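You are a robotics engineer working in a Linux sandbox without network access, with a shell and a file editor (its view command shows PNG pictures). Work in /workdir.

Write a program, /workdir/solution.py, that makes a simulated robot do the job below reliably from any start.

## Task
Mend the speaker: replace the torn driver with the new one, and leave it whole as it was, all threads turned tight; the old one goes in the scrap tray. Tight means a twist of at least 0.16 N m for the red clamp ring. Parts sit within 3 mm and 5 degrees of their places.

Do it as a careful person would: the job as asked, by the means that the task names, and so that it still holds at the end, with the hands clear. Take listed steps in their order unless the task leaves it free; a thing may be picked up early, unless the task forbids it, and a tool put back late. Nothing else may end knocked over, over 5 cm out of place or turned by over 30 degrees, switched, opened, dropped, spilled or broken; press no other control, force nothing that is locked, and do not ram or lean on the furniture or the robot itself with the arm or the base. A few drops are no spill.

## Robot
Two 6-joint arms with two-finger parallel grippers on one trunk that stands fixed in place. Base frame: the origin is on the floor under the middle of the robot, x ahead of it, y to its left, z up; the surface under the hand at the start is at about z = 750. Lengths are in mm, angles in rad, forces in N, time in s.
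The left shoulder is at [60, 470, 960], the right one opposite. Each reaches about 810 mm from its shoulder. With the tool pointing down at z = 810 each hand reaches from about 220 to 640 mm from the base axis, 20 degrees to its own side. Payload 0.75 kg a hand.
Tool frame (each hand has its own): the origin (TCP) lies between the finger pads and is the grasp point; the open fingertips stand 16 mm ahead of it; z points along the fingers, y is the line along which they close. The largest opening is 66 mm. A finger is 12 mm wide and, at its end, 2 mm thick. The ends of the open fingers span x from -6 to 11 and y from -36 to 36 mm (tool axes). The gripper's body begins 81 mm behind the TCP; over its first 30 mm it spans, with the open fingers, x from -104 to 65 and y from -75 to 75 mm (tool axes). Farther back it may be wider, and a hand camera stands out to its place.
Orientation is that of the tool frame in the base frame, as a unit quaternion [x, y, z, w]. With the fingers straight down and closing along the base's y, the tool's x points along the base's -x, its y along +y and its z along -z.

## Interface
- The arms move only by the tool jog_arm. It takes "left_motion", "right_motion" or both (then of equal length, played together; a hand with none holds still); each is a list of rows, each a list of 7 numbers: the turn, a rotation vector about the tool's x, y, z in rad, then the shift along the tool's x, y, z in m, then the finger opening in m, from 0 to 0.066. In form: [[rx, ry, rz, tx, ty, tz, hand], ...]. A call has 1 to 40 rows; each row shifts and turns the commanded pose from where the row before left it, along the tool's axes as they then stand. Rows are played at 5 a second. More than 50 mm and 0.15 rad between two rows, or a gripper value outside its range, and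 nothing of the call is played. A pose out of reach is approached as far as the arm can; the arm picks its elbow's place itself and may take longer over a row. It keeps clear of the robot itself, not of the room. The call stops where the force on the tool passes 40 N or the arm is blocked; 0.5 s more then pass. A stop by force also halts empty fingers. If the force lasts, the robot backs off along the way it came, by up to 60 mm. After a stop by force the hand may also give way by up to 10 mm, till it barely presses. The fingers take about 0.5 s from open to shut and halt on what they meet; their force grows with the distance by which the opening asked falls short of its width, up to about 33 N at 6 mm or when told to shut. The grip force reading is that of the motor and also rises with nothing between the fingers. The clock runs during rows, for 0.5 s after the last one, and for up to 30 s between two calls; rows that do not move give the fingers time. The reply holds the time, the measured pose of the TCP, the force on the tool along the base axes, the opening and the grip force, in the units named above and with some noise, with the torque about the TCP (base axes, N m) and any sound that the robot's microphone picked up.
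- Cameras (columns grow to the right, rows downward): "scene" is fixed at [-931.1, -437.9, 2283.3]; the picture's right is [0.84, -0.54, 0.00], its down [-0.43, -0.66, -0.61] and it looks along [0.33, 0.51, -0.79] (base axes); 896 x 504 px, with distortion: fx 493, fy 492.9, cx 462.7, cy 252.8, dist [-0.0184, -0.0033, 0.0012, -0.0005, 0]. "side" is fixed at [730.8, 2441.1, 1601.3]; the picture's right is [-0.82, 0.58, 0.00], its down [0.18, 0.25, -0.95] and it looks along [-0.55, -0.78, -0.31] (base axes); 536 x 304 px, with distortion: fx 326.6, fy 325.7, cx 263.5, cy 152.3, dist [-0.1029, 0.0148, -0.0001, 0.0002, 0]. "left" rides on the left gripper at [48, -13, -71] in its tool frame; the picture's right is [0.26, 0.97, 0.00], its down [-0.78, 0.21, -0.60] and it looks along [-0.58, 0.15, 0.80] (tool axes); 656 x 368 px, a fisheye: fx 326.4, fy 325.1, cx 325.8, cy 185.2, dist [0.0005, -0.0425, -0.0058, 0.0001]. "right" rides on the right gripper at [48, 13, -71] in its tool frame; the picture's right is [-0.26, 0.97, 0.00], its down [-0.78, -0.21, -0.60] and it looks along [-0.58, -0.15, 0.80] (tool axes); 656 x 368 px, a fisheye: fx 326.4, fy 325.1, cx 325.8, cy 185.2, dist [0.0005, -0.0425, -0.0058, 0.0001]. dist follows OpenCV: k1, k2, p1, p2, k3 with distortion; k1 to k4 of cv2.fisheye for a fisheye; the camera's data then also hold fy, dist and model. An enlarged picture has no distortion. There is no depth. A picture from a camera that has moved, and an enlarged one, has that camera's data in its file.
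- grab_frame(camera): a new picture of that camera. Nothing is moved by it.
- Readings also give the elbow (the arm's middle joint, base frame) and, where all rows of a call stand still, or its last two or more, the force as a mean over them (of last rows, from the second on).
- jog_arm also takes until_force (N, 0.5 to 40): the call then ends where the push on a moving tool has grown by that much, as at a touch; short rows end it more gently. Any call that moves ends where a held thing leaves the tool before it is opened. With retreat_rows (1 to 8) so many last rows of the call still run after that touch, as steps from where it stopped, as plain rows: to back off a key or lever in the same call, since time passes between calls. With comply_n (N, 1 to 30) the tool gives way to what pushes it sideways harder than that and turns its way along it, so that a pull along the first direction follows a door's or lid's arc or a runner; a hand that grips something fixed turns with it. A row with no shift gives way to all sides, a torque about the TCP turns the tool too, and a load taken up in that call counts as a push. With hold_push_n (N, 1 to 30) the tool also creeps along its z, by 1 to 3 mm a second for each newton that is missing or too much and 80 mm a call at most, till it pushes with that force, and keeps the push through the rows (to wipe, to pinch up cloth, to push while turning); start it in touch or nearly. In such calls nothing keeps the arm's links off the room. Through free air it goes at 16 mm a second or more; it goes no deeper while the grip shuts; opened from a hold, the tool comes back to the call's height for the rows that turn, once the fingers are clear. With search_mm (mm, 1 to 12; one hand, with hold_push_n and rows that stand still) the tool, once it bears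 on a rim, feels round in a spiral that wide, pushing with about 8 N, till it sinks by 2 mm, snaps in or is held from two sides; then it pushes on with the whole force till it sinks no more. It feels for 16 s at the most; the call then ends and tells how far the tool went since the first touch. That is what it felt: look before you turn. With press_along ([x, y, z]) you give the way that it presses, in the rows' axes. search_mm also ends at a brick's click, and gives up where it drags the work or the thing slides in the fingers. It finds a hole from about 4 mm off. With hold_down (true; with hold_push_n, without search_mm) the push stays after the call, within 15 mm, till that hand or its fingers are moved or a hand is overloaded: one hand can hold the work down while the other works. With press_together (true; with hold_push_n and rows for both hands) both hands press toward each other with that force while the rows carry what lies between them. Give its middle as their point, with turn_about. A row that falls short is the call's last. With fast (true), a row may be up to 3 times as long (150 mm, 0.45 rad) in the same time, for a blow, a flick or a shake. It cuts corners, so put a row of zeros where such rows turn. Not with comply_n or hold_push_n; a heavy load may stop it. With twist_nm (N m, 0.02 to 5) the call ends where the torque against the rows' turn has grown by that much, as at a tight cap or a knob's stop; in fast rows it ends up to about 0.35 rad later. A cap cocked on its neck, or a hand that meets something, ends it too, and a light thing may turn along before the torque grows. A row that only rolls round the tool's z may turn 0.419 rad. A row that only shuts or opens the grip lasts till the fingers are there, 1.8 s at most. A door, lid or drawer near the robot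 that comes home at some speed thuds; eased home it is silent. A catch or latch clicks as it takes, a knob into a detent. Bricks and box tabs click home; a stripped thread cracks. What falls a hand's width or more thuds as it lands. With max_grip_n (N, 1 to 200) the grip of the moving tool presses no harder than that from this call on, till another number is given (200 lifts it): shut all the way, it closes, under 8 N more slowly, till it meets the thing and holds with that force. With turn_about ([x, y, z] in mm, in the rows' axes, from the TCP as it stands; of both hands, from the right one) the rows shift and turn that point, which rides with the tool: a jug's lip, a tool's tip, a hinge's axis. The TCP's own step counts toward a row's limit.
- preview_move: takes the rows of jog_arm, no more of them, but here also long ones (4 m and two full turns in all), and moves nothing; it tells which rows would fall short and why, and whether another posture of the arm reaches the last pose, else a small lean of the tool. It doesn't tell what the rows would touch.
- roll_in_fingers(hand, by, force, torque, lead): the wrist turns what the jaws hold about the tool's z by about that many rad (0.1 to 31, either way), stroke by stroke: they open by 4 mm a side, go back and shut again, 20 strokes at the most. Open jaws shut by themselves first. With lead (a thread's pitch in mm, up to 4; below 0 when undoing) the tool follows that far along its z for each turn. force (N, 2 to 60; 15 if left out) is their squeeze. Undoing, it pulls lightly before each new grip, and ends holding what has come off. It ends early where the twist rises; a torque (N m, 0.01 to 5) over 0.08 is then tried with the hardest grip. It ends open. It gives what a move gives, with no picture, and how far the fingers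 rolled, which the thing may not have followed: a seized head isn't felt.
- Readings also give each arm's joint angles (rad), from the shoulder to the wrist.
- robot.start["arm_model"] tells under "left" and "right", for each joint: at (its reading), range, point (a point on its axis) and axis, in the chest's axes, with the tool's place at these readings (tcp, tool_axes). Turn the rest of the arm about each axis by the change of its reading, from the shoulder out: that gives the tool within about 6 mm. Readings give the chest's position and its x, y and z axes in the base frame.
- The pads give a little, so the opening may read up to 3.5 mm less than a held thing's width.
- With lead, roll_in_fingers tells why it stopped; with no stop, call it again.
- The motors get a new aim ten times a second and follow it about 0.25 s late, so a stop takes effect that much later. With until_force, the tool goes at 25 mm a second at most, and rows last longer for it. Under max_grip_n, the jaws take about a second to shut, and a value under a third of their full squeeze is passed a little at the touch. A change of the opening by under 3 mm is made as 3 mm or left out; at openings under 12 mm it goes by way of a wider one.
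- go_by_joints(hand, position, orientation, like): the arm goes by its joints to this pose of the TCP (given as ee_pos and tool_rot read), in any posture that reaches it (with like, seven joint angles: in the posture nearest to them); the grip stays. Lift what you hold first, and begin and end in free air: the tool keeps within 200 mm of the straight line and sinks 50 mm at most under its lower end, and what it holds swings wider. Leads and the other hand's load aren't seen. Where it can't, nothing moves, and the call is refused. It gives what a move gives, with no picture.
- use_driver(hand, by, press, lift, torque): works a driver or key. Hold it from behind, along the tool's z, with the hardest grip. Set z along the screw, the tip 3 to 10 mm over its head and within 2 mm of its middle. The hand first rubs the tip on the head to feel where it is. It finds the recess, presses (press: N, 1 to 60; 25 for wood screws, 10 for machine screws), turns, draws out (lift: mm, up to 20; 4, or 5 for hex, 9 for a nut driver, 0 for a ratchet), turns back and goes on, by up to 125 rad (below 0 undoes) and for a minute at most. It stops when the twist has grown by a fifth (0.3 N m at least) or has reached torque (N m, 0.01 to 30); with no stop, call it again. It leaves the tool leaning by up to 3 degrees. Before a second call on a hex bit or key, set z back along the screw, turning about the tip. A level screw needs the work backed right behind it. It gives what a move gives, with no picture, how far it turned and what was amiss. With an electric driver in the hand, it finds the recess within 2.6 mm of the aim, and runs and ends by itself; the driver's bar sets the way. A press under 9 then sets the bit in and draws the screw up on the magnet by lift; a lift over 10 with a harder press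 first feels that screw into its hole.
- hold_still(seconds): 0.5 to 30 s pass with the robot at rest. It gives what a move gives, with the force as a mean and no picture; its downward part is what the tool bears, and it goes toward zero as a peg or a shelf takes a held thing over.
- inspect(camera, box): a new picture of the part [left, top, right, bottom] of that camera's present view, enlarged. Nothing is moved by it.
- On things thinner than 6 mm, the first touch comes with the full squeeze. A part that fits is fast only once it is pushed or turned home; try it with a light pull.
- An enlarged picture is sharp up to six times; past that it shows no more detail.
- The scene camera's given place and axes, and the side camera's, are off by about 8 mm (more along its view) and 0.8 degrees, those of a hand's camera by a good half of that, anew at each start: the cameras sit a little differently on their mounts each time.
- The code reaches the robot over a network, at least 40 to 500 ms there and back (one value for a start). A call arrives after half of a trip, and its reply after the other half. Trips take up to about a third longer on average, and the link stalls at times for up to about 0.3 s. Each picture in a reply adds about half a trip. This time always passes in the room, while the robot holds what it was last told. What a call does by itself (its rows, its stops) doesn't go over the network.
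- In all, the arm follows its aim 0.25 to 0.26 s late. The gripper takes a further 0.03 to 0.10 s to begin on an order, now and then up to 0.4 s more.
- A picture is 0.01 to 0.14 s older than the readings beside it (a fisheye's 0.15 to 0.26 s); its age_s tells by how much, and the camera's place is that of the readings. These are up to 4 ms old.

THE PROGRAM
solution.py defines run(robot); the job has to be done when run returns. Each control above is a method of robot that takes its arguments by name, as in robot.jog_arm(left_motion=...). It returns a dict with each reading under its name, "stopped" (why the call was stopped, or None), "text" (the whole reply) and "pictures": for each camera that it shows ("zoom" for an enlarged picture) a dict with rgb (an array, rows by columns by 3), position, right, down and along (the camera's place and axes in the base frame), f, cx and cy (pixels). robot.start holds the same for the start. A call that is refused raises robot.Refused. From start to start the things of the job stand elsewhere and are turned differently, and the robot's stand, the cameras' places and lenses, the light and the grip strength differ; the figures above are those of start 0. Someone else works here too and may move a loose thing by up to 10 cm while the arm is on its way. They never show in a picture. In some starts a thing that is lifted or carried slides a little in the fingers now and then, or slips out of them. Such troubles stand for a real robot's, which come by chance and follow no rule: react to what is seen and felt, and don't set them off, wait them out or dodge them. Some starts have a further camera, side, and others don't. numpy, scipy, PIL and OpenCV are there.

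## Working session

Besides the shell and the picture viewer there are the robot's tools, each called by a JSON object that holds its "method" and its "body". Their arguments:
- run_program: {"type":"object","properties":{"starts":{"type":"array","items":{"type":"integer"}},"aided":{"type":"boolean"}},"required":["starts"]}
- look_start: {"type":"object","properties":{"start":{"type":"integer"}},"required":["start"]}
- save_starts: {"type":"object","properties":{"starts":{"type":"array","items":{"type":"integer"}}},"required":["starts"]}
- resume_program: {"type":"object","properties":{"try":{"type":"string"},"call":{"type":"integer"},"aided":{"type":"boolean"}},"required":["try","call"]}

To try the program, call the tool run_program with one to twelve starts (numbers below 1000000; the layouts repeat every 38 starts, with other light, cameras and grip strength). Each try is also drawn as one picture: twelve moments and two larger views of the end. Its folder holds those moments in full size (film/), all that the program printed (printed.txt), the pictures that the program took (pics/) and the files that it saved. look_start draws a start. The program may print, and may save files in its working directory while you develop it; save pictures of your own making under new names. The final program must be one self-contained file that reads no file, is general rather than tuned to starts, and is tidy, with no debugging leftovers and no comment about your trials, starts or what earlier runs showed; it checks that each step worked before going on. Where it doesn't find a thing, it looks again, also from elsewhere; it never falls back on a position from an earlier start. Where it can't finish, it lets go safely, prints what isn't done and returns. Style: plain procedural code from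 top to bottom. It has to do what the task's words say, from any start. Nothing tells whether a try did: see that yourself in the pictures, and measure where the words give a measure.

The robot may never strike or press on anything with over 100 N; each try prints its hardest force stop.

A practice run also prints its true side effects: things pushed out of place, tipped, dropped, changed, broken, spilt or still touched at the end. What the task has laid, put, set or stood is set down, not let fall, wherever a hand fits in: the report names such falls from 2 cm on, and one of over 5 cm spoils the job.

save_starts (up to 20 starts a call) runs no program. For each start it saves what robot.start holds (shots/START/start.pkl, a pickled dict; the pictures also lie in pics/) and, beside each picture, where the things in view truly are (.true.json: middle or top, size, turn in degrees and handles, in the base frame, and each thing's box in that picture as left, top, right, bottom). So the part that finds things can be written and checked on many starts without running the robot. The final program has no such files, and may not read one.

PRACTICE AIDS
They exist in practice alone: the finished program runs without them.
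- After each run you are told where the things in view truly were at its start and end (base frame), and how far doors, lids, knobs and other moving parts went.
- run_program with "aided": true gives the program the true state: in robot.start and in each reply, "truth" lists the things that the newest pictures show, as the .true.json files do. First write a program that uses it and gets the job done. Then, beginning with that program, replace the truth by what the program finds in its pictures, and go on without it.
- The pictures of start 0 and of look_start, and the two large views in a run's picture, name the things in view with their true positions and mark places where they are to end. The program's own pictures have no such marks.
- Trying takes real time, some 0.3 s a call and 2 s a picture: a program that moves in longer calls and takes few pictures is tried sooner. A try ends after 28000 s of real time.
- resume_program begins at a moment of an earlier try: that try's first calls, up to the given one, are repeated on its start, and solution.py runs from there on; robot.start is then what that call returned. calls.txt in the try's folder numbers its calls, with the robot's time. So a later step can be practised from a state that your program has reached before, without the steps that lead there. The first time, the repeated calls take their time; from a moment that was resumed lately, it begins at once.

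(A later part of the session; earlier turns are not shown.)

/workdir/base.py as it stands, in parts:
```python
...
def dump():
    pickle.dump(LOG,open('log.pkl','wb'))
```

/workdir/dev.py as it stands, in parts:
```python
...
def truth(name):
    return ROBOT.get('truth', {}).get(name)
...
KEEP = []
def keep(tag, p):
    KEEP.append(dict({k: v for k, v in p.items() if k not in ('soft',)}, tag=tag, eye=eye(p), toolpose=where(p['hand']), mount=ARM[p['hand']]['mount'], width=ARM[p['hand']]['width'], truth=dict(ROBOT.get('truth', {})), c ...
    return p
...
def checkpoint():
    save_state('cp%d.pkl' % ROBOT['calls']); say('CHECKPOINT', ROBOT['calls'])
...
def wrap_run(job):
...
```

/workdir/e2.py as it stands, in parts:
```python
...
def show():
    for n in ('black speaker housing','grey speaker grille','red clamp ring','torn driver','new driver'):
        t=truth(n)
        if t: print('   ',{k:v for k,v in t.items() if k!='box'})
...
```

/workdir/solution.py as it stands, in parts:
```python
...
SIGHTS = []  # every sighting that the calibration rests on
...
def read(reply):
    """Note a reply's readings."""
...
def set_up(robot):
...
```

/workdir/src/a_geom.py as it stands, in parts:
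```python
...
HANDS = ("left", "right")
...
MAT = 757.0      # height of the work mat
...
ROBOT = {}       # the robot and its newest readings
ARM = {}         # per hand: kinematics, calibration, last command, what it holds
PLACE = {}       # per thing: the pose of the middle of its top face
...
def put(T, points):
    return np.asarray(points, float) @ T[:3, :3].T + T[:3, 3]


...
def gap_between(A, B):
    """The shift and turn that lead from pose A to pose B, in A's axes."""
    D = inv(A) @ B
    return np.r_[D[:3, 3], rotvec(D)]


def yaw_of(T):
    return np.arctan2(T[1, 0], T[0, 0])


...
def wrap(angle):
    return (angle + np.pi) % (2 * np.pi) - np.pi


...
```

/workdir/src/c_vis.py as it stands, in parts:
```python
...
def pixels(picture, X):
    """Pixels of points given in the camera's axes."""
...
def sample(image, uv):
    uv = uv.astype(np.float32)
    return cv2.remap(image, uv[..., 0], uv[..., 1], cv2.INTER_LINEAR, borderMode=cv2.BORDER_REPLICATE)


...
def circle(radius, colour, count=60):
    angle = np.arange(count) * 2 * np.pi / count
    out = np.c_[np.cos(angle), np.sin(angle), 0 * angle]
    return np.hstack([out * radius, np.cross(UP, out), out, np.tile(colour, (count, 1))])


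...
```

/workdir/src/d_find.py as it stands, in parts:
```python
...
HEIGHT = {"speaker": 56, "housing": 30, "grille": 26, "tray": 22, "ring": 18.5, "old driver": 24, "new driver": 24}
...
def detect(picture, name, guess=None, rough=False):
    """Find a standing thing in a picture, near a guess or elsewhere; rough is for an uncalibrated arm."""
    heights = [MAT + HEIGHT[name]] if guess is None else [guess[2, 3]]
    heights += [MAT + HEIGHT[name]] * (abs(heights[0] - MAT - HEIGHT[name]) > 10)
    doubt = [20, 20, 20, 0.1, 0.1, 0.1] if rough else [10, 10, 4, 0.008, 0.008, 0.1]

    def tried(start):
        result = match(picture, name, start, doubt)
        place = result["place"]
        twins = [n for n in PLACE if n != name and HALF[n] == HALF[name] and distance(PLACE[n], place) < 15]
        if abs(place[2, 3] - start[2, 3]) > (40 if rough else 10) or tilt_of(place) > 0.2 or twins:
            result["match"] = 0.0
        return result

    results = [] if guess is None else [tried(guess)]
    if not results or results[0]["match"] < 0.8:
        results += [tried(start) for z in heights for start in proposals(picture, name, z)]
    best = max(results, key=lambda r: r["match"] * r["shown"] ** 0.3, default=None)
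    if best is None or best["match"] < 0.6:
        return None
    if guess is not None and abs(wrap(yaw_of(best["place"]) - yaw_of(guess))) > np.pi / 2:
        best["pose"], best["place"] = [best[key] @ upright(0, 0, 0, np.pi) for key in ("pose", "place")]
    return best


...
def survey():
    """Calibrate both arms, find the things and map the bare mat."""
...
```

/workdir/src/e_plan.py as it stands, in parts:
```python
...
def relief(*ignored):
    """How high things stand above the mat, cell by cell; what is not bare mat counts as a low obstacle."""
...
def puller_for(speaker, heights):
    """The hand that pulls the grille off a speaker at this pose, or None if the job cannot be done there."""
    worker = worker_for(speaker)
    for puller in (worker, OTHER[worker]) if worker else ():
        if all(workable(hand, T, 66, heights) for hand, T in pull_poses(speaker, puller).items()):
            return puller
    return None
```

```bash
cd /workdir; cat src/e_plan.py; cat dev.py; cat off.py; cat view.py; cat last.sh
```

```text
# ---------------------------------------------------------------- planning

CELLS = np.mgrid[AREA[0]:AREA[1]:4, AREA[2]:AREA[3]:4, MAT:MAT + 1][..., 0].transpose(1, 2, 0)
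REACH = 588.0
DEPTH = {"speaker": 41, "housing": 15, "grille": 13, "ring": 11, "old driver": 6, "new driver": 6}  # of the fingertips
OPENING = {"speaker": 66, "housing": 66, "grille": 66, "ring": 60, "old driver": 54, "new driver": 54}


def footprint(name, T, margin):
    """The map's cells under a thing."""
    x, y = np.abs(put(inv(T), CELLS)[..., :2]).transpose(2, 0, 1)
    a, b = HALF[name]
    return np.hypot(x, y) < a + margin if name in ROUND else np.hypot(np.maximum(x - a, 0), np.maximum(y - b, 0)) < margin


def map_mat(pictures):
    """Note where the teal mat showed bare, or is covered only by a known thing."""
    seen, teal = np.zeros((2, *CELLS.shape[:2]))
    for picture in pictures:
        uv = pixels(picture, put(inv(eye(picture)), CELLS.reshape(-1, 3))).reshape(*CELLS.shape[:2], 2)
        red, green, blue = sample(picture["soft"], uv).transpose(2, 0, 1)
        shows = ~unseen(picture, uv)
        seen += shows
        teal += shows & (green > 1.3 * red + 4) & (blue > 1.1 * red + 4)
    bare = teal > 0.25 * seen
    for name, T in PLACE.items():
        bare |= footprint(name, T, 8)
    ROBOT["bare"] = cv2.morphologyEx(bare.astype(np.uint8), cv2.MORPH_CLOSE, np.ones((2, 2))) > 0


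def relief(*ignored):
    """How high things stand above the mat, cell by cell; what is not bare mat counts as a low obstacle."""
    heights = np.where(ROBOT["bare"], 0.0, 10.0)
    for name, T in PLACE.items():
        if name not in ignored:
            top = T[2, 3] - MAT + (22 if name == "housing" else 0)
            heights = np.maximum(heights, footprint(name, T, 2) * top)
    return cv2.dilate(heights, np.ones((3, 3)))


def height_under(heights, points):
    i, j = np.round((points[:, :2] - CELLS[0, 0, :2]) / 4).astype(int).T
    return heights[np.clip(i, 0, heights.shape[0] - 1), np.clip(j, 0, heights.shape[1] - 1)]


def hand_points(opening):
    """Points on the parts of the hand that come lowest, in the tool's axes."""
    half, points = opening / 2, []
    for a, b in (((-3, half, 16), (-12, half + 3, -14)), ((10, half, 16), (14, half + 3, -14)),
                 ((-3, half + 3, 16), (-33, half + 35, -55)), ((10, half + 3, 16), (28, half + 35, -55)),
                 ((55, 0, -74), (55, 24, -74)), ((65, 0, -88), (65, 24, -88)), ((25, 0, -81), (25, 75, -81))):
        points += list(np.linspace(a, b, 8))
    return np.vstack([points, np.multiply(points, [1, -1, 1])])


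def workable(hand, T, opening, heights):
    """Whether the hand can come down to this pose from above without meeting anything."""
    if max(stretch(hand, T), stretch(hand, aloft(T))) > REACH:
        return False
    points = put(T, hand_points(opening))
    if (points[:, 2] < MAT + height_under(heights, points) + 2).any():
        return False
    return posture(hand, T) is not None and posture(hand, aloft(T)) is not None


def grasp_pose(name, T, turn, lean, along=0.0, depth=None):
    """The tool's pose that has the fingertips at the sides of a thing; turn is from its long axis."""
    tips = put(T, [along, 0, -(depth or DEPTH[name])])
    return tool(tips, yaw_of(T) + turn, lean) @ shift(0 if name == "ring" else -3, 0, -16)


def turns(hand, name, T):
    """The ways round in which a hand may take a thing, the handiest first."""
    ahead = bearing(hand, T) - yaw_of(T)
    if name in ROUND:
        return [ahead + extra for extra in (0, 0.4, -0.4, 0.8, -0.8, 1.2, -1.2, 1.6, -1.6)]
    return sorted((turn for turn in (0, np.pi) if abs(wrap(turn - ahead)) < 2.4), key=lambda turn: abs(wrap(turn - ahead)))


def way_to_take(hand, name, T, lean, heights):
    for turn in turns(hand, name, T):
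        if workable(hand, grasp_pose(name, T, turn, lean), OPENING[name], heights):
            return turn
    return None


def way_to_carry(hand, name, source, target, lean, heights):
    """The turn at which to take a thing and the target, turned to suit if the thing is round; or None."""
    if name in ROUND:
        first, second = [way_to_take(hand, name, T, lean, heights) for T in (source, target)]
        return None if first is None or second is None else (first, target @ upright(0, 0, 0, second - first))
    for turn in turns(hand, name, source):
        if all(workable(hand, grasp_pose(name, T, turn, lean), OPENING[name], heights) for T in (source, target)):
            return turn, target
    return None


def free_spots(name, near, margin):
    """Poses at which a thing can stand on bare mat with room round it, the nearest first."""
    room = cv2.distanceTransform((relief(name) == 0).astype(np.uint8), cv2.DIST_L2, 5) * 4
    a, b = HALF[name]
    spine = np.c_[np.linspace(b - a, a - b, 5), np.zeros((5, 2))]
    ends = np.array([[x, y, 0] for x in (a - 8, 8 - a) for y in (b - 8, 8 - b)])
    swivels = [0] if name in ROUND else np.arange(-0.9, 0.91, 0.15)
    spots = [upright(x, y, MAT + HEIGHT[name], yaw_of(near) + swivel)
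             for x, y, _ in CELLS[::3, ::3][room[::3, ::3] > b + margin] if x < 570 for swivel in swivels]
    spots.sort(key=lambda T: distance(T, near) + 70 * abs(wrap(yaw_of(T) - yaw_of(near))))
    for T in spots:
        if name in ROUND or (height_under(room, put(T, spine)).min() > b + margin
                             and height_under(room, put(T, ends)).min() > 11 + margin):
            yield T


def worker_for(speaker):
    """The hand that best reaches the boss and the middle of a speaker from straight above, or None."""
    def strain(hand):
        return max(stretch(hand, tool((*put(speaker, [x, 0, 0])[:2], TRAVEL), 0)) for x in (0, BOSS))

    hand = min(HANDS, key=strain)
    return hand if strain(hand) < REACH - 6 else None


def pull_poses(speaker, puller):
    """Both hands lean apart along the speaker: one on the grille, the other below it on the housing."""
    end = SIDE[puller] * np.sign(speaker[1, 0])
    turn = np.pi * (end > 0)
    return {puller: grasp_pose("speaker", speaker, turn, 0.8, 2 * end, 12),
            OTHER[puller]: grasp_pose("speaker", speaker, turn + np.pi, 0.85, -12 * end, 40)}


def puller_for(speaker, heights):
    """The hand that pulls the grille off a speaker at this pose, or None if the job cannot be done there."""
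    worker = worker_for(speaker)
    for puller in (worker, OTHER[worker]) if worker else ():
        if all(workable(hand, T, 66, heights) for hand, T in pull_poses(speaker, puller).items()):
            return puller
    return None


# ---- development helpers
import pickle, traceback
np.set_printoptions(precision=2, suppress=True, linewidth=200)
LOGF = []; REC = []
def say(*a):
    LOGF.append(' '.join(str(x) for x in a))
def truth(name):
    return ROBOT.get('truth', {}).get(name)
def spy(robot):
    class R:
        Refused = robot.Refused
        start = robot.start
        def __getattr__(s, n):
            def f(**k):
                r = getattr(robot, n)(**k); ROBOT['calls'] = ROBOT.get('calls', 0) + 1
                for t in r.get('truth') or []: ROBOT.setdefault('truth', {})[t['name']] = t
                if 'left_force' in r: REC.append({'call': ROBOT['calls'], 'n': n, 'order': {h: ARM[h]['order'].copy() for h in HANDS}, **{k: v for k, v in r.items() if k not in ('pictures', 'text')}})
                extra = [l for l in r['text'].split('\n') if not l.startswith(('left', 'right', 'chest', 'time', 'taken')) and 'of its own' not in l]
                if extra or r['stopped']: say('   #%d' % ROBOT['calls'], n, r['stopped'], extra)
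                return r
            return f
    return R()
def state(tag, h, goal=None):
    r = ROBOT['reply']; T = where(h); a = ARM[h]
    e = '' if goal is None else 'err %s %s' % (T[:3, 3] - goal[:3, 3], np.degrees(rotvec(T[:3, :3] @ goal[:3, :3].T)))
    say('#%d' % ROBOT.get('calls', 0), tag, h[0], T[:3, 3].round(1), e, 'lead', ((a['order'] - a['q']) * 1000).round().astype(int), 'F', r[h + '_force'], 'T', r[h + '_torque'], 'w', r[h + '_finger_gap'], r[h + '_finger_force'])
def tell(*names):
    for n, t in ROBOT.get('truth', {}).items():
        if any(k in n for k in names): say('      ', n, t.get('centre'), t.get('yaw'), 'tilt', t.get('tilt'), t.get('foot_top_z'), t.get('size'))
def draw(p, res, name, sc=1):
    im = cv2.resize(p['rgb'][:, :, ::-1].copy(), None, fx=sc, fy=sc, interpolation=cv2.INTER_CUBIC)
    for u in (pixels(p, put(res['pose'], res['outline'][:, :3])) + 0.5) * sc - 0.5:
        if abs(u).max() < 5000: cv2.circle(im, (int(u[0] * 16), int(u[1] * 16)), 10, (0, 255, 255), -1, cv2.LINE_AA, 4)
    cv2.imwrite(name, im)
KEEP = []
def keep(tag, p):
    KEEP.append(dict({k: v for k, v in p.items() if k not in ('soft',)}, tag=tag, eye=eye(p), toolpose=where(p['hand']), mount=ARM[p['hand']]['mount'], width=ARM[p['hand']]['width'], truth=dict(ROBOT.get('truth', {})), call=ROBOT.get('calls')))
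    return p
def save_state(name):
    pickle.dump((ARM, PLACE, SIGHTS, {k: v for k, v in ROBOT.items() if k not in ('robot', 'reply')}), open(name, 'wb'))
def checkpoint():
    save_state('cp%d.pkl' % ROBOT['calls']); say('CHECKPOINT', ROBOT['calls'])
def restore(robot, path):
    A, P, S, R = pickle.load(open('/workdir/runs/' + path, 'rb')); ARM.update(A); PLACE.update(P); SIGHTS[:] = S; ROBOT.update(R); ROBOT['robot'] = robot
def wrap_run(job):
    def run(robot):
        try:
            job(spy(robot))
        except Exception:
            print(traceback.format_exc()[-700:]); say(traceback.format_exc())
        open('log.txt', 'w').write('\n'.join(LOGF) + '\n'); pickle.dump(KEEP, open('keep.pkl', 'wb')); pickle.dump(REC, open('rec.pkl', 'wb')); save_state('state.pkl')
    return run
import sys, pickle
for f in ('src/a_geom.py','src/b_move.py','src/c_vis.py','dev.py','x_common.py'): exec(open('/workdir/'+f).read())
def load(d):
    A,P,S,R=pickle.load(open(d+'/state.pkl','rb')); ARM.update(A); PLACE.update(P); SIGHTS[:]=S; ROBOT.update(R)
    return pickle.load(open(d+'/rec.pkl','rb')), pickle.load(open(d+'/keep.pkl','rb'))
def soft(p): p['soft']=cv2.GaussianBlur(p['rgb'].astype(np.float32),(0,0),0.8); return p
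def ortho(p,T,xr,yr,z,sc=6):
    "T: thing pose in camera axes"
    xs=np.arange(xr[0],xr[1],1/sc); ys=np.arange(yr[1],yr[0],-1/sc); X,Y=np.meshgrid(xs,ys)
    uv=pixels(p,put(T,np.c_[X.ravel(),Y.ravel(),np.full(X.size,z)])).reshape(*X.shape,2)
    return sample(p['rgb'],uv)
import sys,pickle,cv2,numpy as np
d=sys.argv[1]; K=pickle.load(open(d+'/keep.pkl','rb')); cols=int(sys.argv[2]); sc=float(sys.argv[3]); tags=sys.argv[4:]
ims=[]
for i,p in enumerate(K):
    if not tags or p['tag'] in tags or str(i) in tags:
        im=cv2.resize(p['rgb'][:,:,::-1].copy(),None,fx=sc,fy=sc,interpolation=cv2.INTER_CUBIC); cv2.putText(im,'%d %s #%s'%(i,p['tag'],p['call']),(3,14),0,0.5,(0,255,255),1); ims.append(im)
H=max(i.shape[0] for i in ims); W=max(i.shape[1] for i in ims)
rows=[]
for r in range(0,len(ims),cols):
    h=max(i.shape[0] for i in ims[r:r+cols]); row=np.zeros((h,W*cols,3),np.uint8)
    for k,i in enumerate(ims[r:r+cols]): row[:i.shape[0],k*W:k*W+i.shape[1]]=i
    rows.append(row)
cv2.imwrite('/tmp/m.png',np.vstack(rows))
#!/bin/sh
# prints the newest run folder of a start
ls -d runs/*_start$1 runs/*_start$1_* 2>/dev/null | sort | tail -1
```

```bash
cd /workdir; cat x_common.py; echo ------; cat x3.py; echo -----; cat x6.py; echo -----; cat x7.py; ls runs; ls runs/015*
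```

```text
def grille_top(viewer): return rectangle(60, 30, 56, (-1, 0, 0))
def view_pose(target, heading, lean, dist, up=0.2):
    T = tool((0, 0, 0), heading, lean)
    return None
def look_pose(hand, target, heading, lean, dist):
    T = tool((0, 0, 0), heading, lean)
    ray = T[:3, :3] @ np.array([-0.42, 0.11 * SIDE[hand], 0.9])
    T[:3, 3] = np.array(target) - dist * ray - T[:3, :3] @ MOUNT[hand][:3, 3]
    return T
def see_speaker(h, wide=False):
    p = photo(h); T0 = inv(eye(p)) @ at('speaker')
    fits = [fit(p, T0 @ shift(x, y, 0), grille_top, (14, 8, 4, 2, 1, .7), [20] * 3 + [.1] * 3, 8) for x in ((0, -15, 15) if wide else (0,)) for y in ((0, -15, 15) if wide else (0,))]
    r = max(fits, key=lambda f: f['match']); e = gap_between(at('speaker'), eye(p) @ r['pose'])
    say('see', h, '%.2f %.2f' % (r['match'], r['shown']), 'surprise', e[:3], np.degrees(e[3:]))
    if r['match'] > 0.7: calibrate(p, 'speaker', r)
    return r
def park(h):
    swing(h, posture(h, tool((380, SIDE[h] * 300, 950), -SIDE[h] * 0.5)))
def begin(robot):
    set_up(robot)
    for t in robot.start['truth']: ROBOT.setdefault('truth', {})[t['name']] = t
    for h in HANDS: say('mount', find_mount(develop(robot.start['pictures'][h], h, False)))
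    g = truth('grey speaker grille'); stand('speaker', upright(*g['centre'][:2], MAT, np.radians(g['yaw'])))
    for h in HANDS: park(h)
    for h in ('right', 'left'):
        c = put(at('speaker'), [0, 0, 56]); rad = np.arctan2(c[1] - SIDE[h] * 470, c[0] - 60)
        for k, (hd, ln, d) in enumerate(((0, 0.1, 240), (0.9, 0.1, 200), (-0.9, 0.1, 200), (0, 0.3, 190))):
            for extra in (0, .15, .3, .45, .6):
                T = look_pose(h, c, rad + hd * (1 - extra), ln + extra, d); q = posture(h, T)
                if q is not None: break
            if q is None or T[2, 3] < 850: say('no view', h, k); continue
            swing(h, q); state('view', h, T); see_speaker(h, k == 0)
        say('fault', np.degrees(ARM[h]['fault'][:12]), ARM[h]['fault'][12:15], np.degrees(ARM[h]['fault'][15:]), 'spot', PLACE['speaker']['spot'][:2], np.degrees(PLACE['speaker']['spot'][2]))
        park(h)
def tip_at(point, heading, lean):
    return tool(point, heading, lean) @ shift(-4, 0, -14)
def tpose(name, z):
    t = truth(name); return upright(*t['centre'][:2], z, np.radians(t['yaw']))
def pull_grille():
    S = at('speaker'); yaw = yaw_of(S)
    G = {'right': tip_at(put(S, [12, 0, 15]), yaw + np.pi, 0.85), 'left': tip_at(put(S, [-4, 0, 44]), yaw, 0.8)}
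    for h in ('right', 'left'):
        back = G[h] @ shift(0, 0, -70); back[2, 3] += 20
        swing(h, posture(h, back))
        near = shift(0, 0, 48 if h == 'right' else 20) @ G[h]
        move(h, near, step=10); state('near', h, near)
        move(h, G[h], step=6); state('at', h, G[h])
        grip(h, 0); state('shut', h, G[h])
    h = 'left'
    for d in (4, 8, 12, 16, 20, 25, 30):
        o, _ = led(h, [ARM[h]['q'], solve(h, shift(0, 0, d) @ G[h], ARM[h]['q'])[0]])
        o = [between_q for between_q in np.linspace(ARM[h]['order'], o[-1], 4)[1:]]
        r = play_rows({h: o + o[-1:]})
        for k in HANDS: state('pull %d' % d, k, G[k])
        if where('left')[2, 3] - G['left'][2, 3] - (where('right')[2, 3] - G['right'][2, 3]) > 6: break
    grip('right', 66); move('right', shift(0, 0, 5) @ G['right'], G['right'] @ shift(-10, 0, -90)); park('right')
    move('left', shift(0, 0, 50) @ G['left']); state('up', 'left')
    D = upright(500, 230, MAT - 30, -np.pi / 2) @ inv(S) @ G['left']
    move('left', shift(0, 0, 80) @ D); state('over', 'left', shift(0, 0, 80) @ D); keep('held', photo('left')); tell('grille')
    move('left', shift(0, 0, -2) @ D, step=8, free=False); state('down', 'left', D)
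    grip('left', 66); move('left', shift(0, 0, 60) @ D); keep('laid', photo('left')); tell('speaker')
STIFF = np.array([90, 200, 200, 12, 40, 11.0])
def push_lead(h, F):
    return forward(h, ARM[h]['q'])[1][:3].T @ np.asarray(F, float) / 1000 / STIFF
def ring_top(viewer): return np.vstack([circle(22.7, 0, (-1, 1, 0)), circle(15.6, 0, (1, -1, 0))])
def see_ring(h, guess, tag='ring'):
    p = keep(tag, photo(h)); T0 = inv(eye(p)) @ guess
    fits = [fit(p, T0 @ shift(x, y, 0), ring_top, (5, 3, 2, 1, .7), [10, 10, 3, .01, .01, 1e-4], 4) for x in (0, -6, 6) for y in (0, -6, 6)]
    r = max(fits, key=lambda f: f['match']); T = eye(p) @ r['pose']
    say('ring seen %.2f' % r['match'], T[:3, 3], 'in tool', (inv(where(h)) @ T)[:3, 3])
    return T
def roll(h, q6, step=0.35):
    a = ARM[h]; o = a['order'].copy(); o[5] = q6
    n = int(abs(q6 - a['order'][5]) / step) + 1
    return play_rows({h: list(np.linspace(a['order'], o, n + 1)[1:]) + [o]})
------
def tip_at(point, heading, lean):
    return tool(point, heading, lean) @ shift(-4, 0, -14)
def job(robot):
    begin(robot)
    S = at('speaker'); yaw = yaw_of(S)
    G = {'right': tip_at(put(S, [12, 0, 15]), yaw + np.pi, 0.85), 'left': tip_at(put(S, [-4, 0, 44]), yaw, 0.8)}
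    for h in ('right', 'left'):
        back = G[h] @ shift(0, 0, -70); back[2, 3] += 20
        swing(h, posture(h, back)); state('back', h, back); keep('back', photo(h)); see_speaker(h)
        near = shift(0, 0, 48 if h == 'right' else 20) @ G[h]
        move(h, near, step=10); state('near', h, near)
        settle(h, near, 1.0, 3); state('near', h, near)
        move(h, G[h], step=6); state('at', h, G[h]); keep('at', photo(h))
        grip(h, 0); state('shut', h, G[h])
    keep('both', photo('right')); tell('speaker')
    base = {h: ARM[h]['order'].copy() for h in HANDS}; q0 = {h: ARM[h]['q'].copy() for h in HANDS}
    for d in (10, 20, 30, 40, 50, 60):
        o = {}
        for h in HANDS:
            T = forward(h, base[h])[0]
            o[h] = [solve(h, shift(0, 0, s * (1 if h == 'left' else -0.6)) @ T, base[h], forward)[0] for s in (d - 5, d, d)]
        play_rows(o)
        for h in HANDS: state('pull %d' % d, h, G[h])
        keep('pull', photo('right')); tell('speaker')
        if where('left')[2, 3] - G['left'][2, 3] > 18: break
    move('left', shift(0, 0, 70) @ G['left']); state('up', 'left'); keep('up', photo('right')); keep('up', photo('left')); tell('speaker', 'ring', 'driver')
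run = wrap_run(job)
-----
def job(robot):
    restore(robot, '013_start0/cp46.pkl'); h = 'left'; a = ARM[h]
    c = np.array([357.0, 99, 810.5]); rad = np.arctan2(c[1] - 470, c[0] - 60)
    turned = 0
    for k in range(8):
        roll(h, -2.6 if k < 4 else -0.8); c = see_ring(h, upright(*c))[:3, 3]
        T = where(h); G = tool(c + [0, 0, 5], np.arctan2(-T[0, 1], T[1, 1])) @ shift(-1.2, -0.6, 0)
        settle(h, G, 0.8, 3); state('ready', h, G); see_ring(h, upright(*c))
        grip(h, 0); q6 = a['q'][5]
        if k == 0:
            base = a['order'].copy(); o = base + push_lead(h, [0, 0, -10]); play_rows({h: [(base + o) / 2, o, o]})
            roll(h, q6 + 0.4, 0.05); o = base.copy(); o[5] = a['order'][5]; play_rows({h: [o, o]})
        roll(h, 2.6 if k < 4 else 0.8); turned += a['q'][5] - q6; state('turned %.2f' % (turned / 2 / np.pi), h); c = see_ring(h, upright(*c))[:3, 3]; tell('ring', 'housing')
        if k >= 3:
            T = where(h); move(h, shift(0, 0, 7) @ T, step=2, free=False); state('lift', h, T); photo(h); tell('ring', 'housing')
            if truth('black speaker housing')['foot_top_z'][1] < 797.5: break
            move(h, T, step=2, free=False); state('lowered', h, T)
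        grip(h, 56)
    move(h, shift(0, 0, 25) @ T, step=5); keep('off', photo(h)); tell('ring', 'housing', 'torn')
    D = tool((340, 230, 757 + 18 + 5), np.arctan2(-T[0, 1], T[1, 1]))
    move(h, shift(0, 0, 60) @ D); see_ring(h, where(h) @ shift(0, 0, 5) @ frame(np.diag([1, -1, -1.0])), 'carried'); move(h, shift(0, 0, -1) @ D, step=6, free=False); state('down', h, D); grip(h, 60)
    move(h, shift(0, 0, 60) @ D); see_ring(h, upright(340, 230, 775), 'laid'); tell('ring'); checkpoint()
    S = at('speaker'); c = put(S, [-10, 0, 40])
    box = put(S, [[x, y, z] for x in (-66, 66) for y in (-36, 36) for z in (0, 56)])
    def views(tag):
        for hd, ln, d in ((0, -0.3, 190), (0.7, 0.6, 170)):
            T = look_pose(h, c, rad + hd, ln, d); swing(h, posture(h, T)); keep(tag, photo(h)); keep(tag + 'z', close_up(h, box))
        tell('housing', 'torn')
    views('torn')
    t = truth('torn driver')['centre']; c2 = np.array([t[0] + 3, t[1] + 2, 816.0])
    G = tool(c2, rad); swing(h, posture(h, shift(0, 0, 40) @ G)); grip(h, 56); move(h, G, step=6); keep('attorn', photo(h)); grip(h, 0); state('torn', h, G); keep('griptorn', photo(h))
    move(h, shift(0, 0, 17) @ G, step=3); keep('hover', photo(h)); tell('housing', 'torn'); move(h, shift(0, 0, 35) @ G, step=6); keep('hover', photo(h))
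    D = tool((380, 170, 757 + 24 + 10), rad); move(h, shift(0, 0, 60) @ D); move(h, shift(0, 0, -1) @ D, step=6, free=False); state('down', h, D); grip(h, 60); move(h, shift(0, 0, 60) @ D); keep('tornlaid', photo(h))
    views('empty'); checkpoint()
    T = tool((430, 90, 840), np.pi); T = tool((430, 90, 840), 0); swing(h, posture(h, T))
    V = tool((400, -110, 850), 1.45, 0.85); swing('right', posture('right', V)); ROBOT['lefttool'] = where('left'); keep('hand', photo('right'))
    keep('handz', close_up('right', put(where('left'), [[x, 0, z] for x in (-110, 80) for z in (20, -170)])))
run = wrap_run(job)
-----
def job(robot):
    restore(robot, '014_start0/cp105.pkl'); h = 'left'; a = ARM[h]
    c = np.array([358.5, 99.3, 800]); rad = np.arctan2(c[1] - 470, c[0] - 60)
    S = upright(379, 106, 757, np.radians(18))
    box = put(S, [[x, y, z] for x in (-66, 66) for y in (-36, 36) for z in (0, 56)])
    G = tool((c[0], c[1], 819), rad); swing(h, posture(h, shift(0, 0, 40) @ G)); grip(h, 56); move(h, G, step=6); settle(h, G, 0.8, 3); keep('attorn', photo(h)); grip(h, 0); state('torn', h, G); keep('griptorn', photo(h))
    for z in (4, 8, 17):
        move(h, shift(0, 0, z) @ G, step=3); state('lift', h, G); keep('hover', photo(h)); tell('housing', 'torn')
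    if truth('black speaker housing')['foot_top_z'][0] > 760: return
    move(h, shift(0, 0, 35) @ G, step=6); keep('hover', photo(h))
    D = tool((400, 250, 819 - 25), rad); move(h, shift(0, 0, 60) @ D); move(h, shift(0, 0, -1) @ D, step=6, free=False); state('down', h, D); grip(h, 60); move(h, shift(0, 0, 60) @ D); keep('tornlaid', photo(h))
    for hd, ln, d in ((0, -0.3, 190), (0.7, 0.6, 170), (-0.7, 0.3, 150)):
        T = look_pose(h, c, rad + hd, ln, d); swing(h, posture(h, T)); keep('empty', photo(h)); keep('emptyz', close_up(h, box))
    tell('housing', 'torn'); checkpoint()
    c = np.array([403, 252, 770]); T = look_pose(h, c, rad, 0.5, 170); swing(h, posture(h, T)); keep('drvz', close_up(h, c + 35 * np.r_[np.eye(3), -np.eye(3)]))
run = wrap_run(job)
003_start0
004_start0
005_start0
006_start0
007_start0
007_start1
007_start3
007_start4
008_start0
008_start1
009_start0
010_start0
011_start0
012_start0
013_start0
014_start0
015_start0
calls.txt
cp136.pkl
film
film.png
keep.pkl
log.txt
pics
printed.txt
rec.pkl
solution.py
state.pkl
```

View /workdir/start0/pics/000_scene.png

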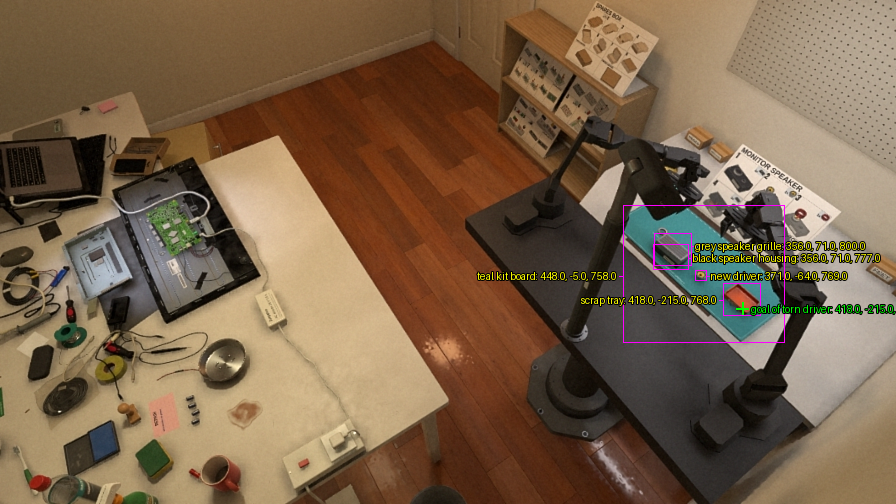

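```bash
cd /workdir; cat > build.sh <<'EOF'
#!/bin/sh
# dev build: sources + dev helpers + given experiment files
cat src/[a-f]_*.py dev.py "$@" > solution.py
EOF
python - <<'EOF'
s=open('dev.py').read()
s=s.replace("pickle.dump((ARM, PLACE, SIGHTS, {k","pickle.dump((ARM, PLACE, {k")
s=s.replace("A, P, S, R = pickle.load(open('/workdir/runs/' + path, 'rb')); ARM.update(A); PLACE.update(P); SIGHTS[:] = S; ROBOT.update(R)","A, P, R = pickle.load(open('/workdir/runs/' + path, 'rb')); ARM.update(A); PLACE.update(P); ROBOT.update(R)")
s+='''
TRUE_NAME = {'speaker': 'grey speaker grille', 'grille': 'grey speaker grille', 'housing': 'black speaker housing', 'ring': 'red clamp ring', 'old driver': 'torn driver', 'new driver': 'new driver', 'tray': 'scrap tray'}
def versus(name):
    t = truth(TRUE_NAME[name]); T = PLACE.get(name)
    if t is None or T is None: return ''
    return 'true %s top %s yaw %s tilt %s | err %s %.1f' % (t['centre'], t.get('foot_top_z'), t.get('yaw'), t.get('tilt'), T[:2, 3] - t['centre'][:2], np.degrees(wrap(2 * (yaw_of(T) - np.radians(t.get('yaw') or 0))) / 2))
def trace(fname, show=None):
    f = globals()[fname]
    def g(*a, **k):
        r = f(*a, **k)
        if show: show(r, *a, **k)
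        return r
    globals()[fname] = g
def brief(x):
    if isinstance(x, np.ndarray) and x.shape == (4, 4): return '[%.1f %.1f %.1f y%.0f]' % (*x[:3, 3], np.degrees(yaw_of(x)))
    if isinstance(x, dict): return '{}'
    if isinstance(x, (list, tuple)): return '(' + ','.join(brief(y) for y in x[:4]) + ')'
    if isinstance(x, float): return '%.2f' % x
    if isinstance(x, np.ndarray) and x.size > 8: return 'arr'
    return str(x)
DEPTH_ = [0]
def nest(fname):
    f = globals()[fname]
    def g(*a, **k):
        say('#%d t%.0f' % (ROBOT.get('calls', 0), ROBOT.get('reply', {}).get('time', 0)), '>' * (DEPTH_[0] + 1), fname, *[brief(x) for x in a], *['%s=%s' % (n, brief(v)) for n, v in k.items()]); DEPTH_[0] += 1
        try: r = f(*a, **k)
        finally: DEPTH_[0] -= 1
        if r is not None: say('#%d' % ROBOT.get('calls', 0), '<' * (DEPTH_[0] + 1), fname, '=', brief(r))
        return r
    globals()[fname] = g
trace('photo', lambda r, hand: keep('p', r))
def _d(r, picture, name, guess=None, rough=False):
    if KEEP and np.array_equal(KEEP[-1]['q'], picture['q']): KEEP[-1].setdefault('dets', []).append((name, None if r is None else (r['pose'], r['outline'])))
    say('      detect', name, 'pic', len(KEEP) - 1, None if r is None else '%.2f %.2f %s' % (r['match'], r['shown'], brief(r['place'])), '' if r is None or guess is None else 'moved %s' % gap_between(guess, r['place'])[:3])
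trace('detect', _d)
trace('see', lambda r, hand, name, *a, **k: say('      see', name, r, versus(name)))
trace('find_mount', lambda r, p: say('mount', r))
'''
open('dev.py','w').write(s)
EOF
cat > off.py <<'EOF'
import sys, pickle, glob
for f in sorted(glob.glob('/workdir/src/[a-f]_*.py'))+['/workdir/dev.py']: exec(open(f).read())
def load(d, state='state.pkl'):
    A,P,R=pickle.load(open(d+'/'+state,'rb')); ARM.update(A); PLACE.clear(); PLACE.update(P); ROBOT.update(R)
    return pickle.load(open(d+'/rec.pkl','rb')), pickle.load(open(d+'/keep.pkl','rb'))
def soft(p): p['soft']=cv2.GaussianBlur(p['rgb'].astype(np.float32),(0,0),0.8); return p
def ortho(p,T,xr,yr,z,sc=6):
    "T: thing pose in camera axes"
    xs=np.arange(xr[0],xr[1],1/sc); ys=np.arange(yr[1],yr[0],-1/sc); X,Y=np.meshgrid(xs,ys)
    uv=pixels(p,put(T,np.c_[X.ravel(),Y.ravel(),np.full(X.size,z)])).reshape(*X.shape,2)
    return sample(p['rgb'],uv)
def say(*a): print(*a)
EOF
cat > view.py <<'EOF'
import sys,pickle,cv2,numpy as np
exec(open('/workdir/src/a_geom.py').read()); exec(open('/workdir/src/c_vis.py').read())
d=sys.argv[1]; K=pickle.load(open(d+'/keep.pkl','rb')); cols=int(sys.argv[2]); sc=float(sys.argv[3]); tags=[]
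for t in sys.argv[4:]:
    tags+= [str(i) for i in range(int(t.split('-')[0]),int(t.split('-')[1])+1)] if '-' in t else [t]
ims=[]
for i,p in enumerate(K):
    if not tags or p['tag'] in tags or str(i) in tags:
        im=cv2.resize(p['rgb'][:,:,::-1].copy(),None,fx=sc,fy=sc,interpolation=cv2.INTER_CUBIC); cv2.putText(im,'%d %s #%s %s'%(i,p['hand'],p['call'],[(n,r is not None) for n,r in p.get('dets',[])]),(3,14),0,0.45,(0,255,255),1)
        for n,r in p.get('dets',[]):
            if r is not None:
                for u in (pixels(p,put(r[0],r[1][::2,:3]))+0.5)*sc-0.5:
                    if abs(u).max()<5000: cv2.circle(im,(int(u[0]*16),int(u[1]*16)),8,(0,255,0),-1,cv2.LINE_AA,4)
        ims.append(im)
H=max(i.shape[0] for i in ims); W=max(i.shape[1] for i in ims)
rows=[]
for r in range(0,len(ims),cols):
    h=max(i.shape[0] for i in ims[r:r+cols]); row=np.zeros((h,W*cols,3),np.uint8)
    for k,i in enumerate(ims[r:r+cols]): row[:i.shape[0],k*W:k*W+i.shape[1]]=i
    rows.append(row)
cv2.imwrite('/tmp/m.png',np.vstack(rows))
EOF
cat > y1.py <<'EOF'
for n in ('survey', 'calibrate', 'locate', 'park'): nest(n)
def job(robot):
    set_up(robot); survey()
    for n in PLACE: say(n, brief(PLACE[n]), versus(n))
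    for h in HANDS: say('fault', np.degrees(ARM[h]['fault'][:12]), ARM[h]['fault'][12:15], np.degrees(ARM[h]['fault'][15:]))
    cv2.imwrite('relief.png', cv2.resize(np.uint8(relief()[::-1, ::-1] * 4), None, fx=4, fy=4, interpolation=0))
    say('puller', puller_for(PLACE['speaker'], relief('speaker'))); checkpoint()
run = wrap_run(job)
EOF
./build.sh y1.py; python -c "import solution"
```

```text
(no output)
```

{"method": "run_program", "body": {"starts": [0,12,5], "aided": true}}

```text
start 0: the program ran to its end; ended at 32 s after 12 calls; force stops 0; side effects: none; picture: runs/016_start0/film.png
truly, at the start (base frame, mm): black speaker housing middle [356.0, 71.0, 777.0], turned -88.0 degrees; new driver middle [371.0, -64.0, 769.0], turned -63.0 degrees; grey speaker grille middle [356.0, 71.0, 800.0], turned -88.0 degrees; scrap top [418.0, -215.0, 761.0], turned -90.0 degrees; teal kit board middle [448.0, -5.0, 758.0], turned -90.0 degrees; scrap tray middle [418.0, -215.0, 768.0], turned -90.0 degrees
truly, at the end (base frame, mm): black speaker housing middle [356.0, 71.0, 777.0], turned -88.0 degrees; new driver middle [371.0, -64.0, 769.0], turned -63.0 degrees; grey speaker grille middle [356.0, 71.0, 800.0], turned -88.0 degrees; scrap top [418.0, -215.0, 761.0], turned -90.0 degrees; teal kit board middle [448.0, -5.0, 758.0], turned -90.0 degrees; scrap tray middle [418.0, -215.0, 768.0], turned -90.0 degrees; yellow cloth middle [704.0, 422.0, 772.0], its own corners [[594.0, 391.0, 751.0], [717.0, 386.0, 751.0], [748.0, 503.0, 751.0], [675.0, 368.0, 772.0]], 18% lying open; leaflet middle [738.0, -5.0, 883.0], turned -90.0 degrees
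ine 1038, in g
    try: r = f(*a, **k)
             ~^^^^^^^^^
  File "solution.py", line 810, in survey
    pictures += calibrate(hand)
                ~~~~~~~~~^^^^^^
  File "solution.py", line 1038, in g
    try: r = f(*a, **k)
             ~^^^^^^^^^
  File "solution.py", line 788, in calibrate
    result = detect(picture, "speaker", PLACE["speaker"], rough=True)
  File "solution.py", line 1022, in g
    r = f(*a, **k)
  File "solution.py", line 672, in detect
    heights += [MAT + HEIGHT[name]] * (abs(heights[0] - MAT - HEIGHT[name]) > 10)
               ~~~~~~~~~~~~~~~~~~~~~^~~~~~~~~~~~~~~~~~~~~~~~~~~~~~~~~~~~~~~~~~~~~
TypeError: can't multiply sequence by non-int of type 'numpy.bool'

start 12: the program ran to its end; ended at 39 s after 13 calls; force stops 0; side effects: none; picture: runs/016_start12/film.png
truly, at the start (base frame, mm): black speaker housing middle [493.0, 68.0, 777.0], turned -147.0 degrees; new driver middle [327.0, 108.0, 769.0], turned 83.0 degrees; grey speaker grille middle [493.0, 68.0, 800.0], turned -147.0 degrees; scrap top [417.0, -212.0, 761.0], turned -89.0 degrees; scrap tray middle [417.0, -212.0, 768.0], turned -89.0 degrees; teal kit board middle [445.0, -2.0, 758.0], turned -89.0 degrees; leaflet middle [720.0, -11.0, 883.0], turned -90.0 degrees
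truly, at the end (base frame, mm): black speaker housing middle [493.0, 68.0, 777.0], turned -147.0 degrees; new driver middle [327.0, 108.0, 769.0], turned 83.0 degrees; grey speaker grille middle [493.0, 68.0, 800.0], turned -147.0 degrees; scrap top [417.0, -212.0, 761.0], turned -89.0 degrees; teal kit board middle [445.0, -2.0, 758.0], turned -89.0 degrees; scrap tray middle [417.0, -212.0, 768.0], turned -89.0 degrees; leaflet middle [720.0, -11.0, 883.0], turned -90.0 degrees; yellow cloth middle [704.0, 422.0, 772.0], its own corners [[594.0, 391.0, 751.0], [718.0, 385.0, 751.0], [748.0, 502.0, 751.0], [675.0, 368.0, 772.0]], 18% lying open; spares box lid flap middle [577.0, 45.0, 531.0], turned to 0.0 degrees (shut 90.0, open 0.0)
truly, parts that move: spares box lid flap turns from 90 (shut) to 0 (open) degrees: 0 at the start, 0 to 0 on the way, 0 at the end
ine 1038, in g
    try: r = f(*a, **k)
             ~^^^^^^^^^
  File "solution.py", line 810, in survey
    pictures += calibrate(hand)
                ~~~~~~~~~^^^^^^
  File "solution.py", line 1038, in g
    try: r = f(*a, **k)
             ~^^^^^^^^^
  File "solution.py", line 788, in calibrate
    result = detect(picture, "speaker", PLACE["speaker"], rough=True)
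  File "solution.py", line 1022, in g
    r = f(*a, **k)
  File "solution.py", line 672, in detect
    heights += [MAT + HEIGHT[name]] * (abs(heights[0] - MAT - HEIGHT[name]) > 10)
               ~~~~~~~~~~~~~~~~~~~~~^~~~~~~~~~~~~~~~~~~~~~~~~~~~~~~~~~~~~~~~~~~~~
TypeError: can't multiply sequence by non-int of type 'numpy.bool'

start 5: the program ran to its end; ended at 32 s after 12 calls; force stops 0; side effects: none; picture: runs/016_start5/film.png
truly, at the start (base frame, mm): black speaker housing middle [437.0, -46.0, 777.0], turned -64.0 degrees; new driver middle [472.0, 161.0, 769.0], turned 66.0 degrees; grey speaker grille middle [437.0, -46.0, 800.0], turned -64.0 degrees; scrap top [468.0, -265.0, 761.0], turned -90.0 degrees; scrap tray middle [468.0, -265.0, 768.0], turned -90.0 degrees; teal kit board middle [498.0, -55.0, 758.0], turned -90.0 degrees
truly, at the end (base frame, mm): black speaker housing middle [437.0, -46.0, 777.0], turned -64.0 degrees; new driver middle [472.0, 161.0, 769.0], turned 66.0 degrees; grey speaker grille middle [437.0, -46.0, 800.0], turned -64.0 degrees; scrap top [468.0, -265.0, 761.0], turned -90.0 degrees; teal kit board middle [498.0, -55.0, 758.0], turned -90.0 degrees; scrap tray middle [468.0, -265.0, 768.0], turned -90.0 degrees; leaflet middle [789.0, -53.0, 883.0], turned -91.0 degrees
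ine 1038, in g
    try: r = f(*a, **k)
             ~^^^^^^^^^
  File "solution.py", line 810, in survey
    pictures += calibrate(hand)
                ~~~~~~~~~^^^^^^
  File "solution.py", line 1038, in g
    try: r = f(*a, **k)
             ~^^^^^^^^^
  File "solution.py", line 788, in calibrate
    result = detect(picture, "speaker", PLACE["speaker"], rough=True)
  File "solution.py", line 1022, in g
    r = f(*a, **k)
  File "solution.py", line 672, in detect
    heights += [MAT + HEIGHT[name]] * (abs(heights[0] - MAT - HEIGHT[name]) > 10)
               ~~~~~~~~~~~~~~~~~~~~~^~~~~~~~~~~~~~~~~~~~~~~~~~~~~~~~~~~~~~~~~~~~~
TypeError: can't multiply sequence by non-int of type 'numpy.bool'
```

```bash
cd /workdir; python - <<'EOF'
s=open('src/d_find.py').read()
s=s.replace("""    heights = [MAT + HEIGHT[name]] if guess is None else [guess[2, 3]]
    heights += [MAT + HEIGHT[name]] * (abs(heights[0] - MAT - HEIGHT[name]) > 10)
""","""    heights = [MAT + HEIGHT[name]]
    if guess is not None and abs(guess[2, 3] - heights[0]) > 10:
        heights.append(guess[2, 3])
""")
open('src/d_find.py','w').write(s)
EOF
./build.sh y1.py; python -c "import solution"
```

```text
(no output)
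```

{"method": "run_program", "body": {"starts": [0,12,5], "aided": true}}

```text
start 0: the program ran to its end; ended at 82 s after 31 calls; force stops 0; side effects: none; picture: runs/017_start0/film.png
truly, at the start (base frame, mm): black speaker housing middle [356.0, 71.0, 777.0], turned -88.0 degrees; new driver middle [371.0, -64.0, 769.0], turned -63.0 degrees; grey speaker grille middle [356.0, 71.0, 800.0], turned -88.0 degrees; scrap top [418.0, -215.0, 761.0], turned -90.0 degrees; teal kit board middle [448.0, -5.0, 758.0], turned -90.0 degrees; scrap tray middle [418.0, -215.0, 768.0], turned -90.0 degrees
truly, at the end (base frame, mm): black speaker housing middle [356.0, 71.0, 777.0], turned -88.0 degrees; new driver middle [371.0, -64.0, 769.0], turned -63.0 degrees; grey speaker grille middle [356.0, 71.0, 800.0], turned -88.0 degrees; scrap top [418.0, -215.0, 761.0], turned -90.0 degrees; teal kit board middle [448.0, -5.0, 758.0], turned -90.0 degrees; scrap tray middle [418.0, -215.0, 768.0], turned -90.0 degrees; leaflet middle [738.0, -5.0, 883.0], turned -90.0 degrees

start 12: the program ran to its end; ended at 89 s after 32 calls; force stops 0; side effects: none; picture: runs/017_start12/film.png
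truly, at the start (base frame, mm): black speaker housing middle [493.0, 68.0, 777.0], turned -147.0 degrees; new driver middle [327.0, 108.0, 769.0], turned 83.0 degrees; grey speaker grille middle [493.0, 68.0, 800.0], turned -147.0 degrees; scrap top [417.0, -212.0, 761.0], turned -89.0 degrees; scrap tray middle [417.0, -212.0, 768.0], turned -89.0 degrees; teal kit board middle [445.0, -2.0, 758.0], turned -89.0 degrees; leaflet middle [720.0, -11.0, 883.0], turned -90.0 degrees
truly, at the end (base frame, mm): black speaker housing middle [493.0, 68.0, 777.0], turned -147.0 degrees; new driver middle [327.0, 108.0, 769.0], turned 83.0 degrees; grey speaker grille middle [493.0, 68.0, 800.0], turned -147.0 degrees; scrap top [417.0, -212.0, 761.0], turned -89.0 degrees; teal kit board middle [445.0, -2.0, 758.0], turned -89.0 degrees; scrap tray middle [417.0, -212.0, 768.0], turned -89.0 degrees; leaflet middle [720.0, -11.0, 883.0], turned -90.0 degrees; spares box lid flap middle [577.0, 45.0, 531.0], turned to 0.0 degrees (shut 90.0, open 0.0); spares box lid middle [661.0, 45.0, 531.0], turned to -0.0 degrees (shut 90.0, open 0.0); yellow cloth middle [704.0, 422.0, 772.0], its own corners [[594.0, 391.0, 751.0], [718.0, 385.0, 751.0], [748.0, 502.0, 751.0], [675.0, 368.0, 772.0]], 18% lying open
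truly, parts that move: spares box lid flap turns from 90 (shut) to 0 (open) degrees: 0 at the start, 0 to 0 on the way, 0 at the end; spares box lid turns from 90 (shut) to 0 (open) degrees: -0 at the start, -0 to -0 on the way, -0 at the end

start 5: the program ran to its end; ended at 123 s after 45 calls; force stops 0; side effects: none; picture: runs/017_start5/film.png
truly, at the start (base frame, mm): black speaker housing middle [437.0, -46.0, 777.0], turned -64.0 degrees; new driver middle [472.0, 161.0, 769.0], turned 66.0 degrees; grey speaker grille middle [437.0, -46.0, 800.0], turned -64.0 degrees; scrap top [468.0, -265.0, 761.0], turned -90.0 degrees; scrap tray middle [468.0, -265.0, 768.0], turned -90.0 degrees; teal kit board middle [498.0, -55.0, 758.0], turned -90.0 degrees
truly, at the end (base frame, mm): black speaker housing middle [437.0, -46.0, 777.0], turned -64.0 degrees; new driver middle [472.0, 161.0, 769.0], turned 66.0 degrees; grey speaker grille middle [437.0, -46.0, 800.0], turned -64.0 degrees; scrap top [468.0, -265.0, 761.0], turned -90.0 degrees; scrap tray middle [468.0, -265.0, 768.0], turned -90.0 degrees; teal kit board middle [498.0, -55.0, 758.0], turned -90.0 degrees; yellow cloth middle [754.0, 372.0, 772.0], its own corners [[644.0, 341.0, 751.0], [768.0, 335.0, 751.0], [798.0, 452.0, 751.0], [725.0, 318.0, 772.0]], 18% lying open
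```

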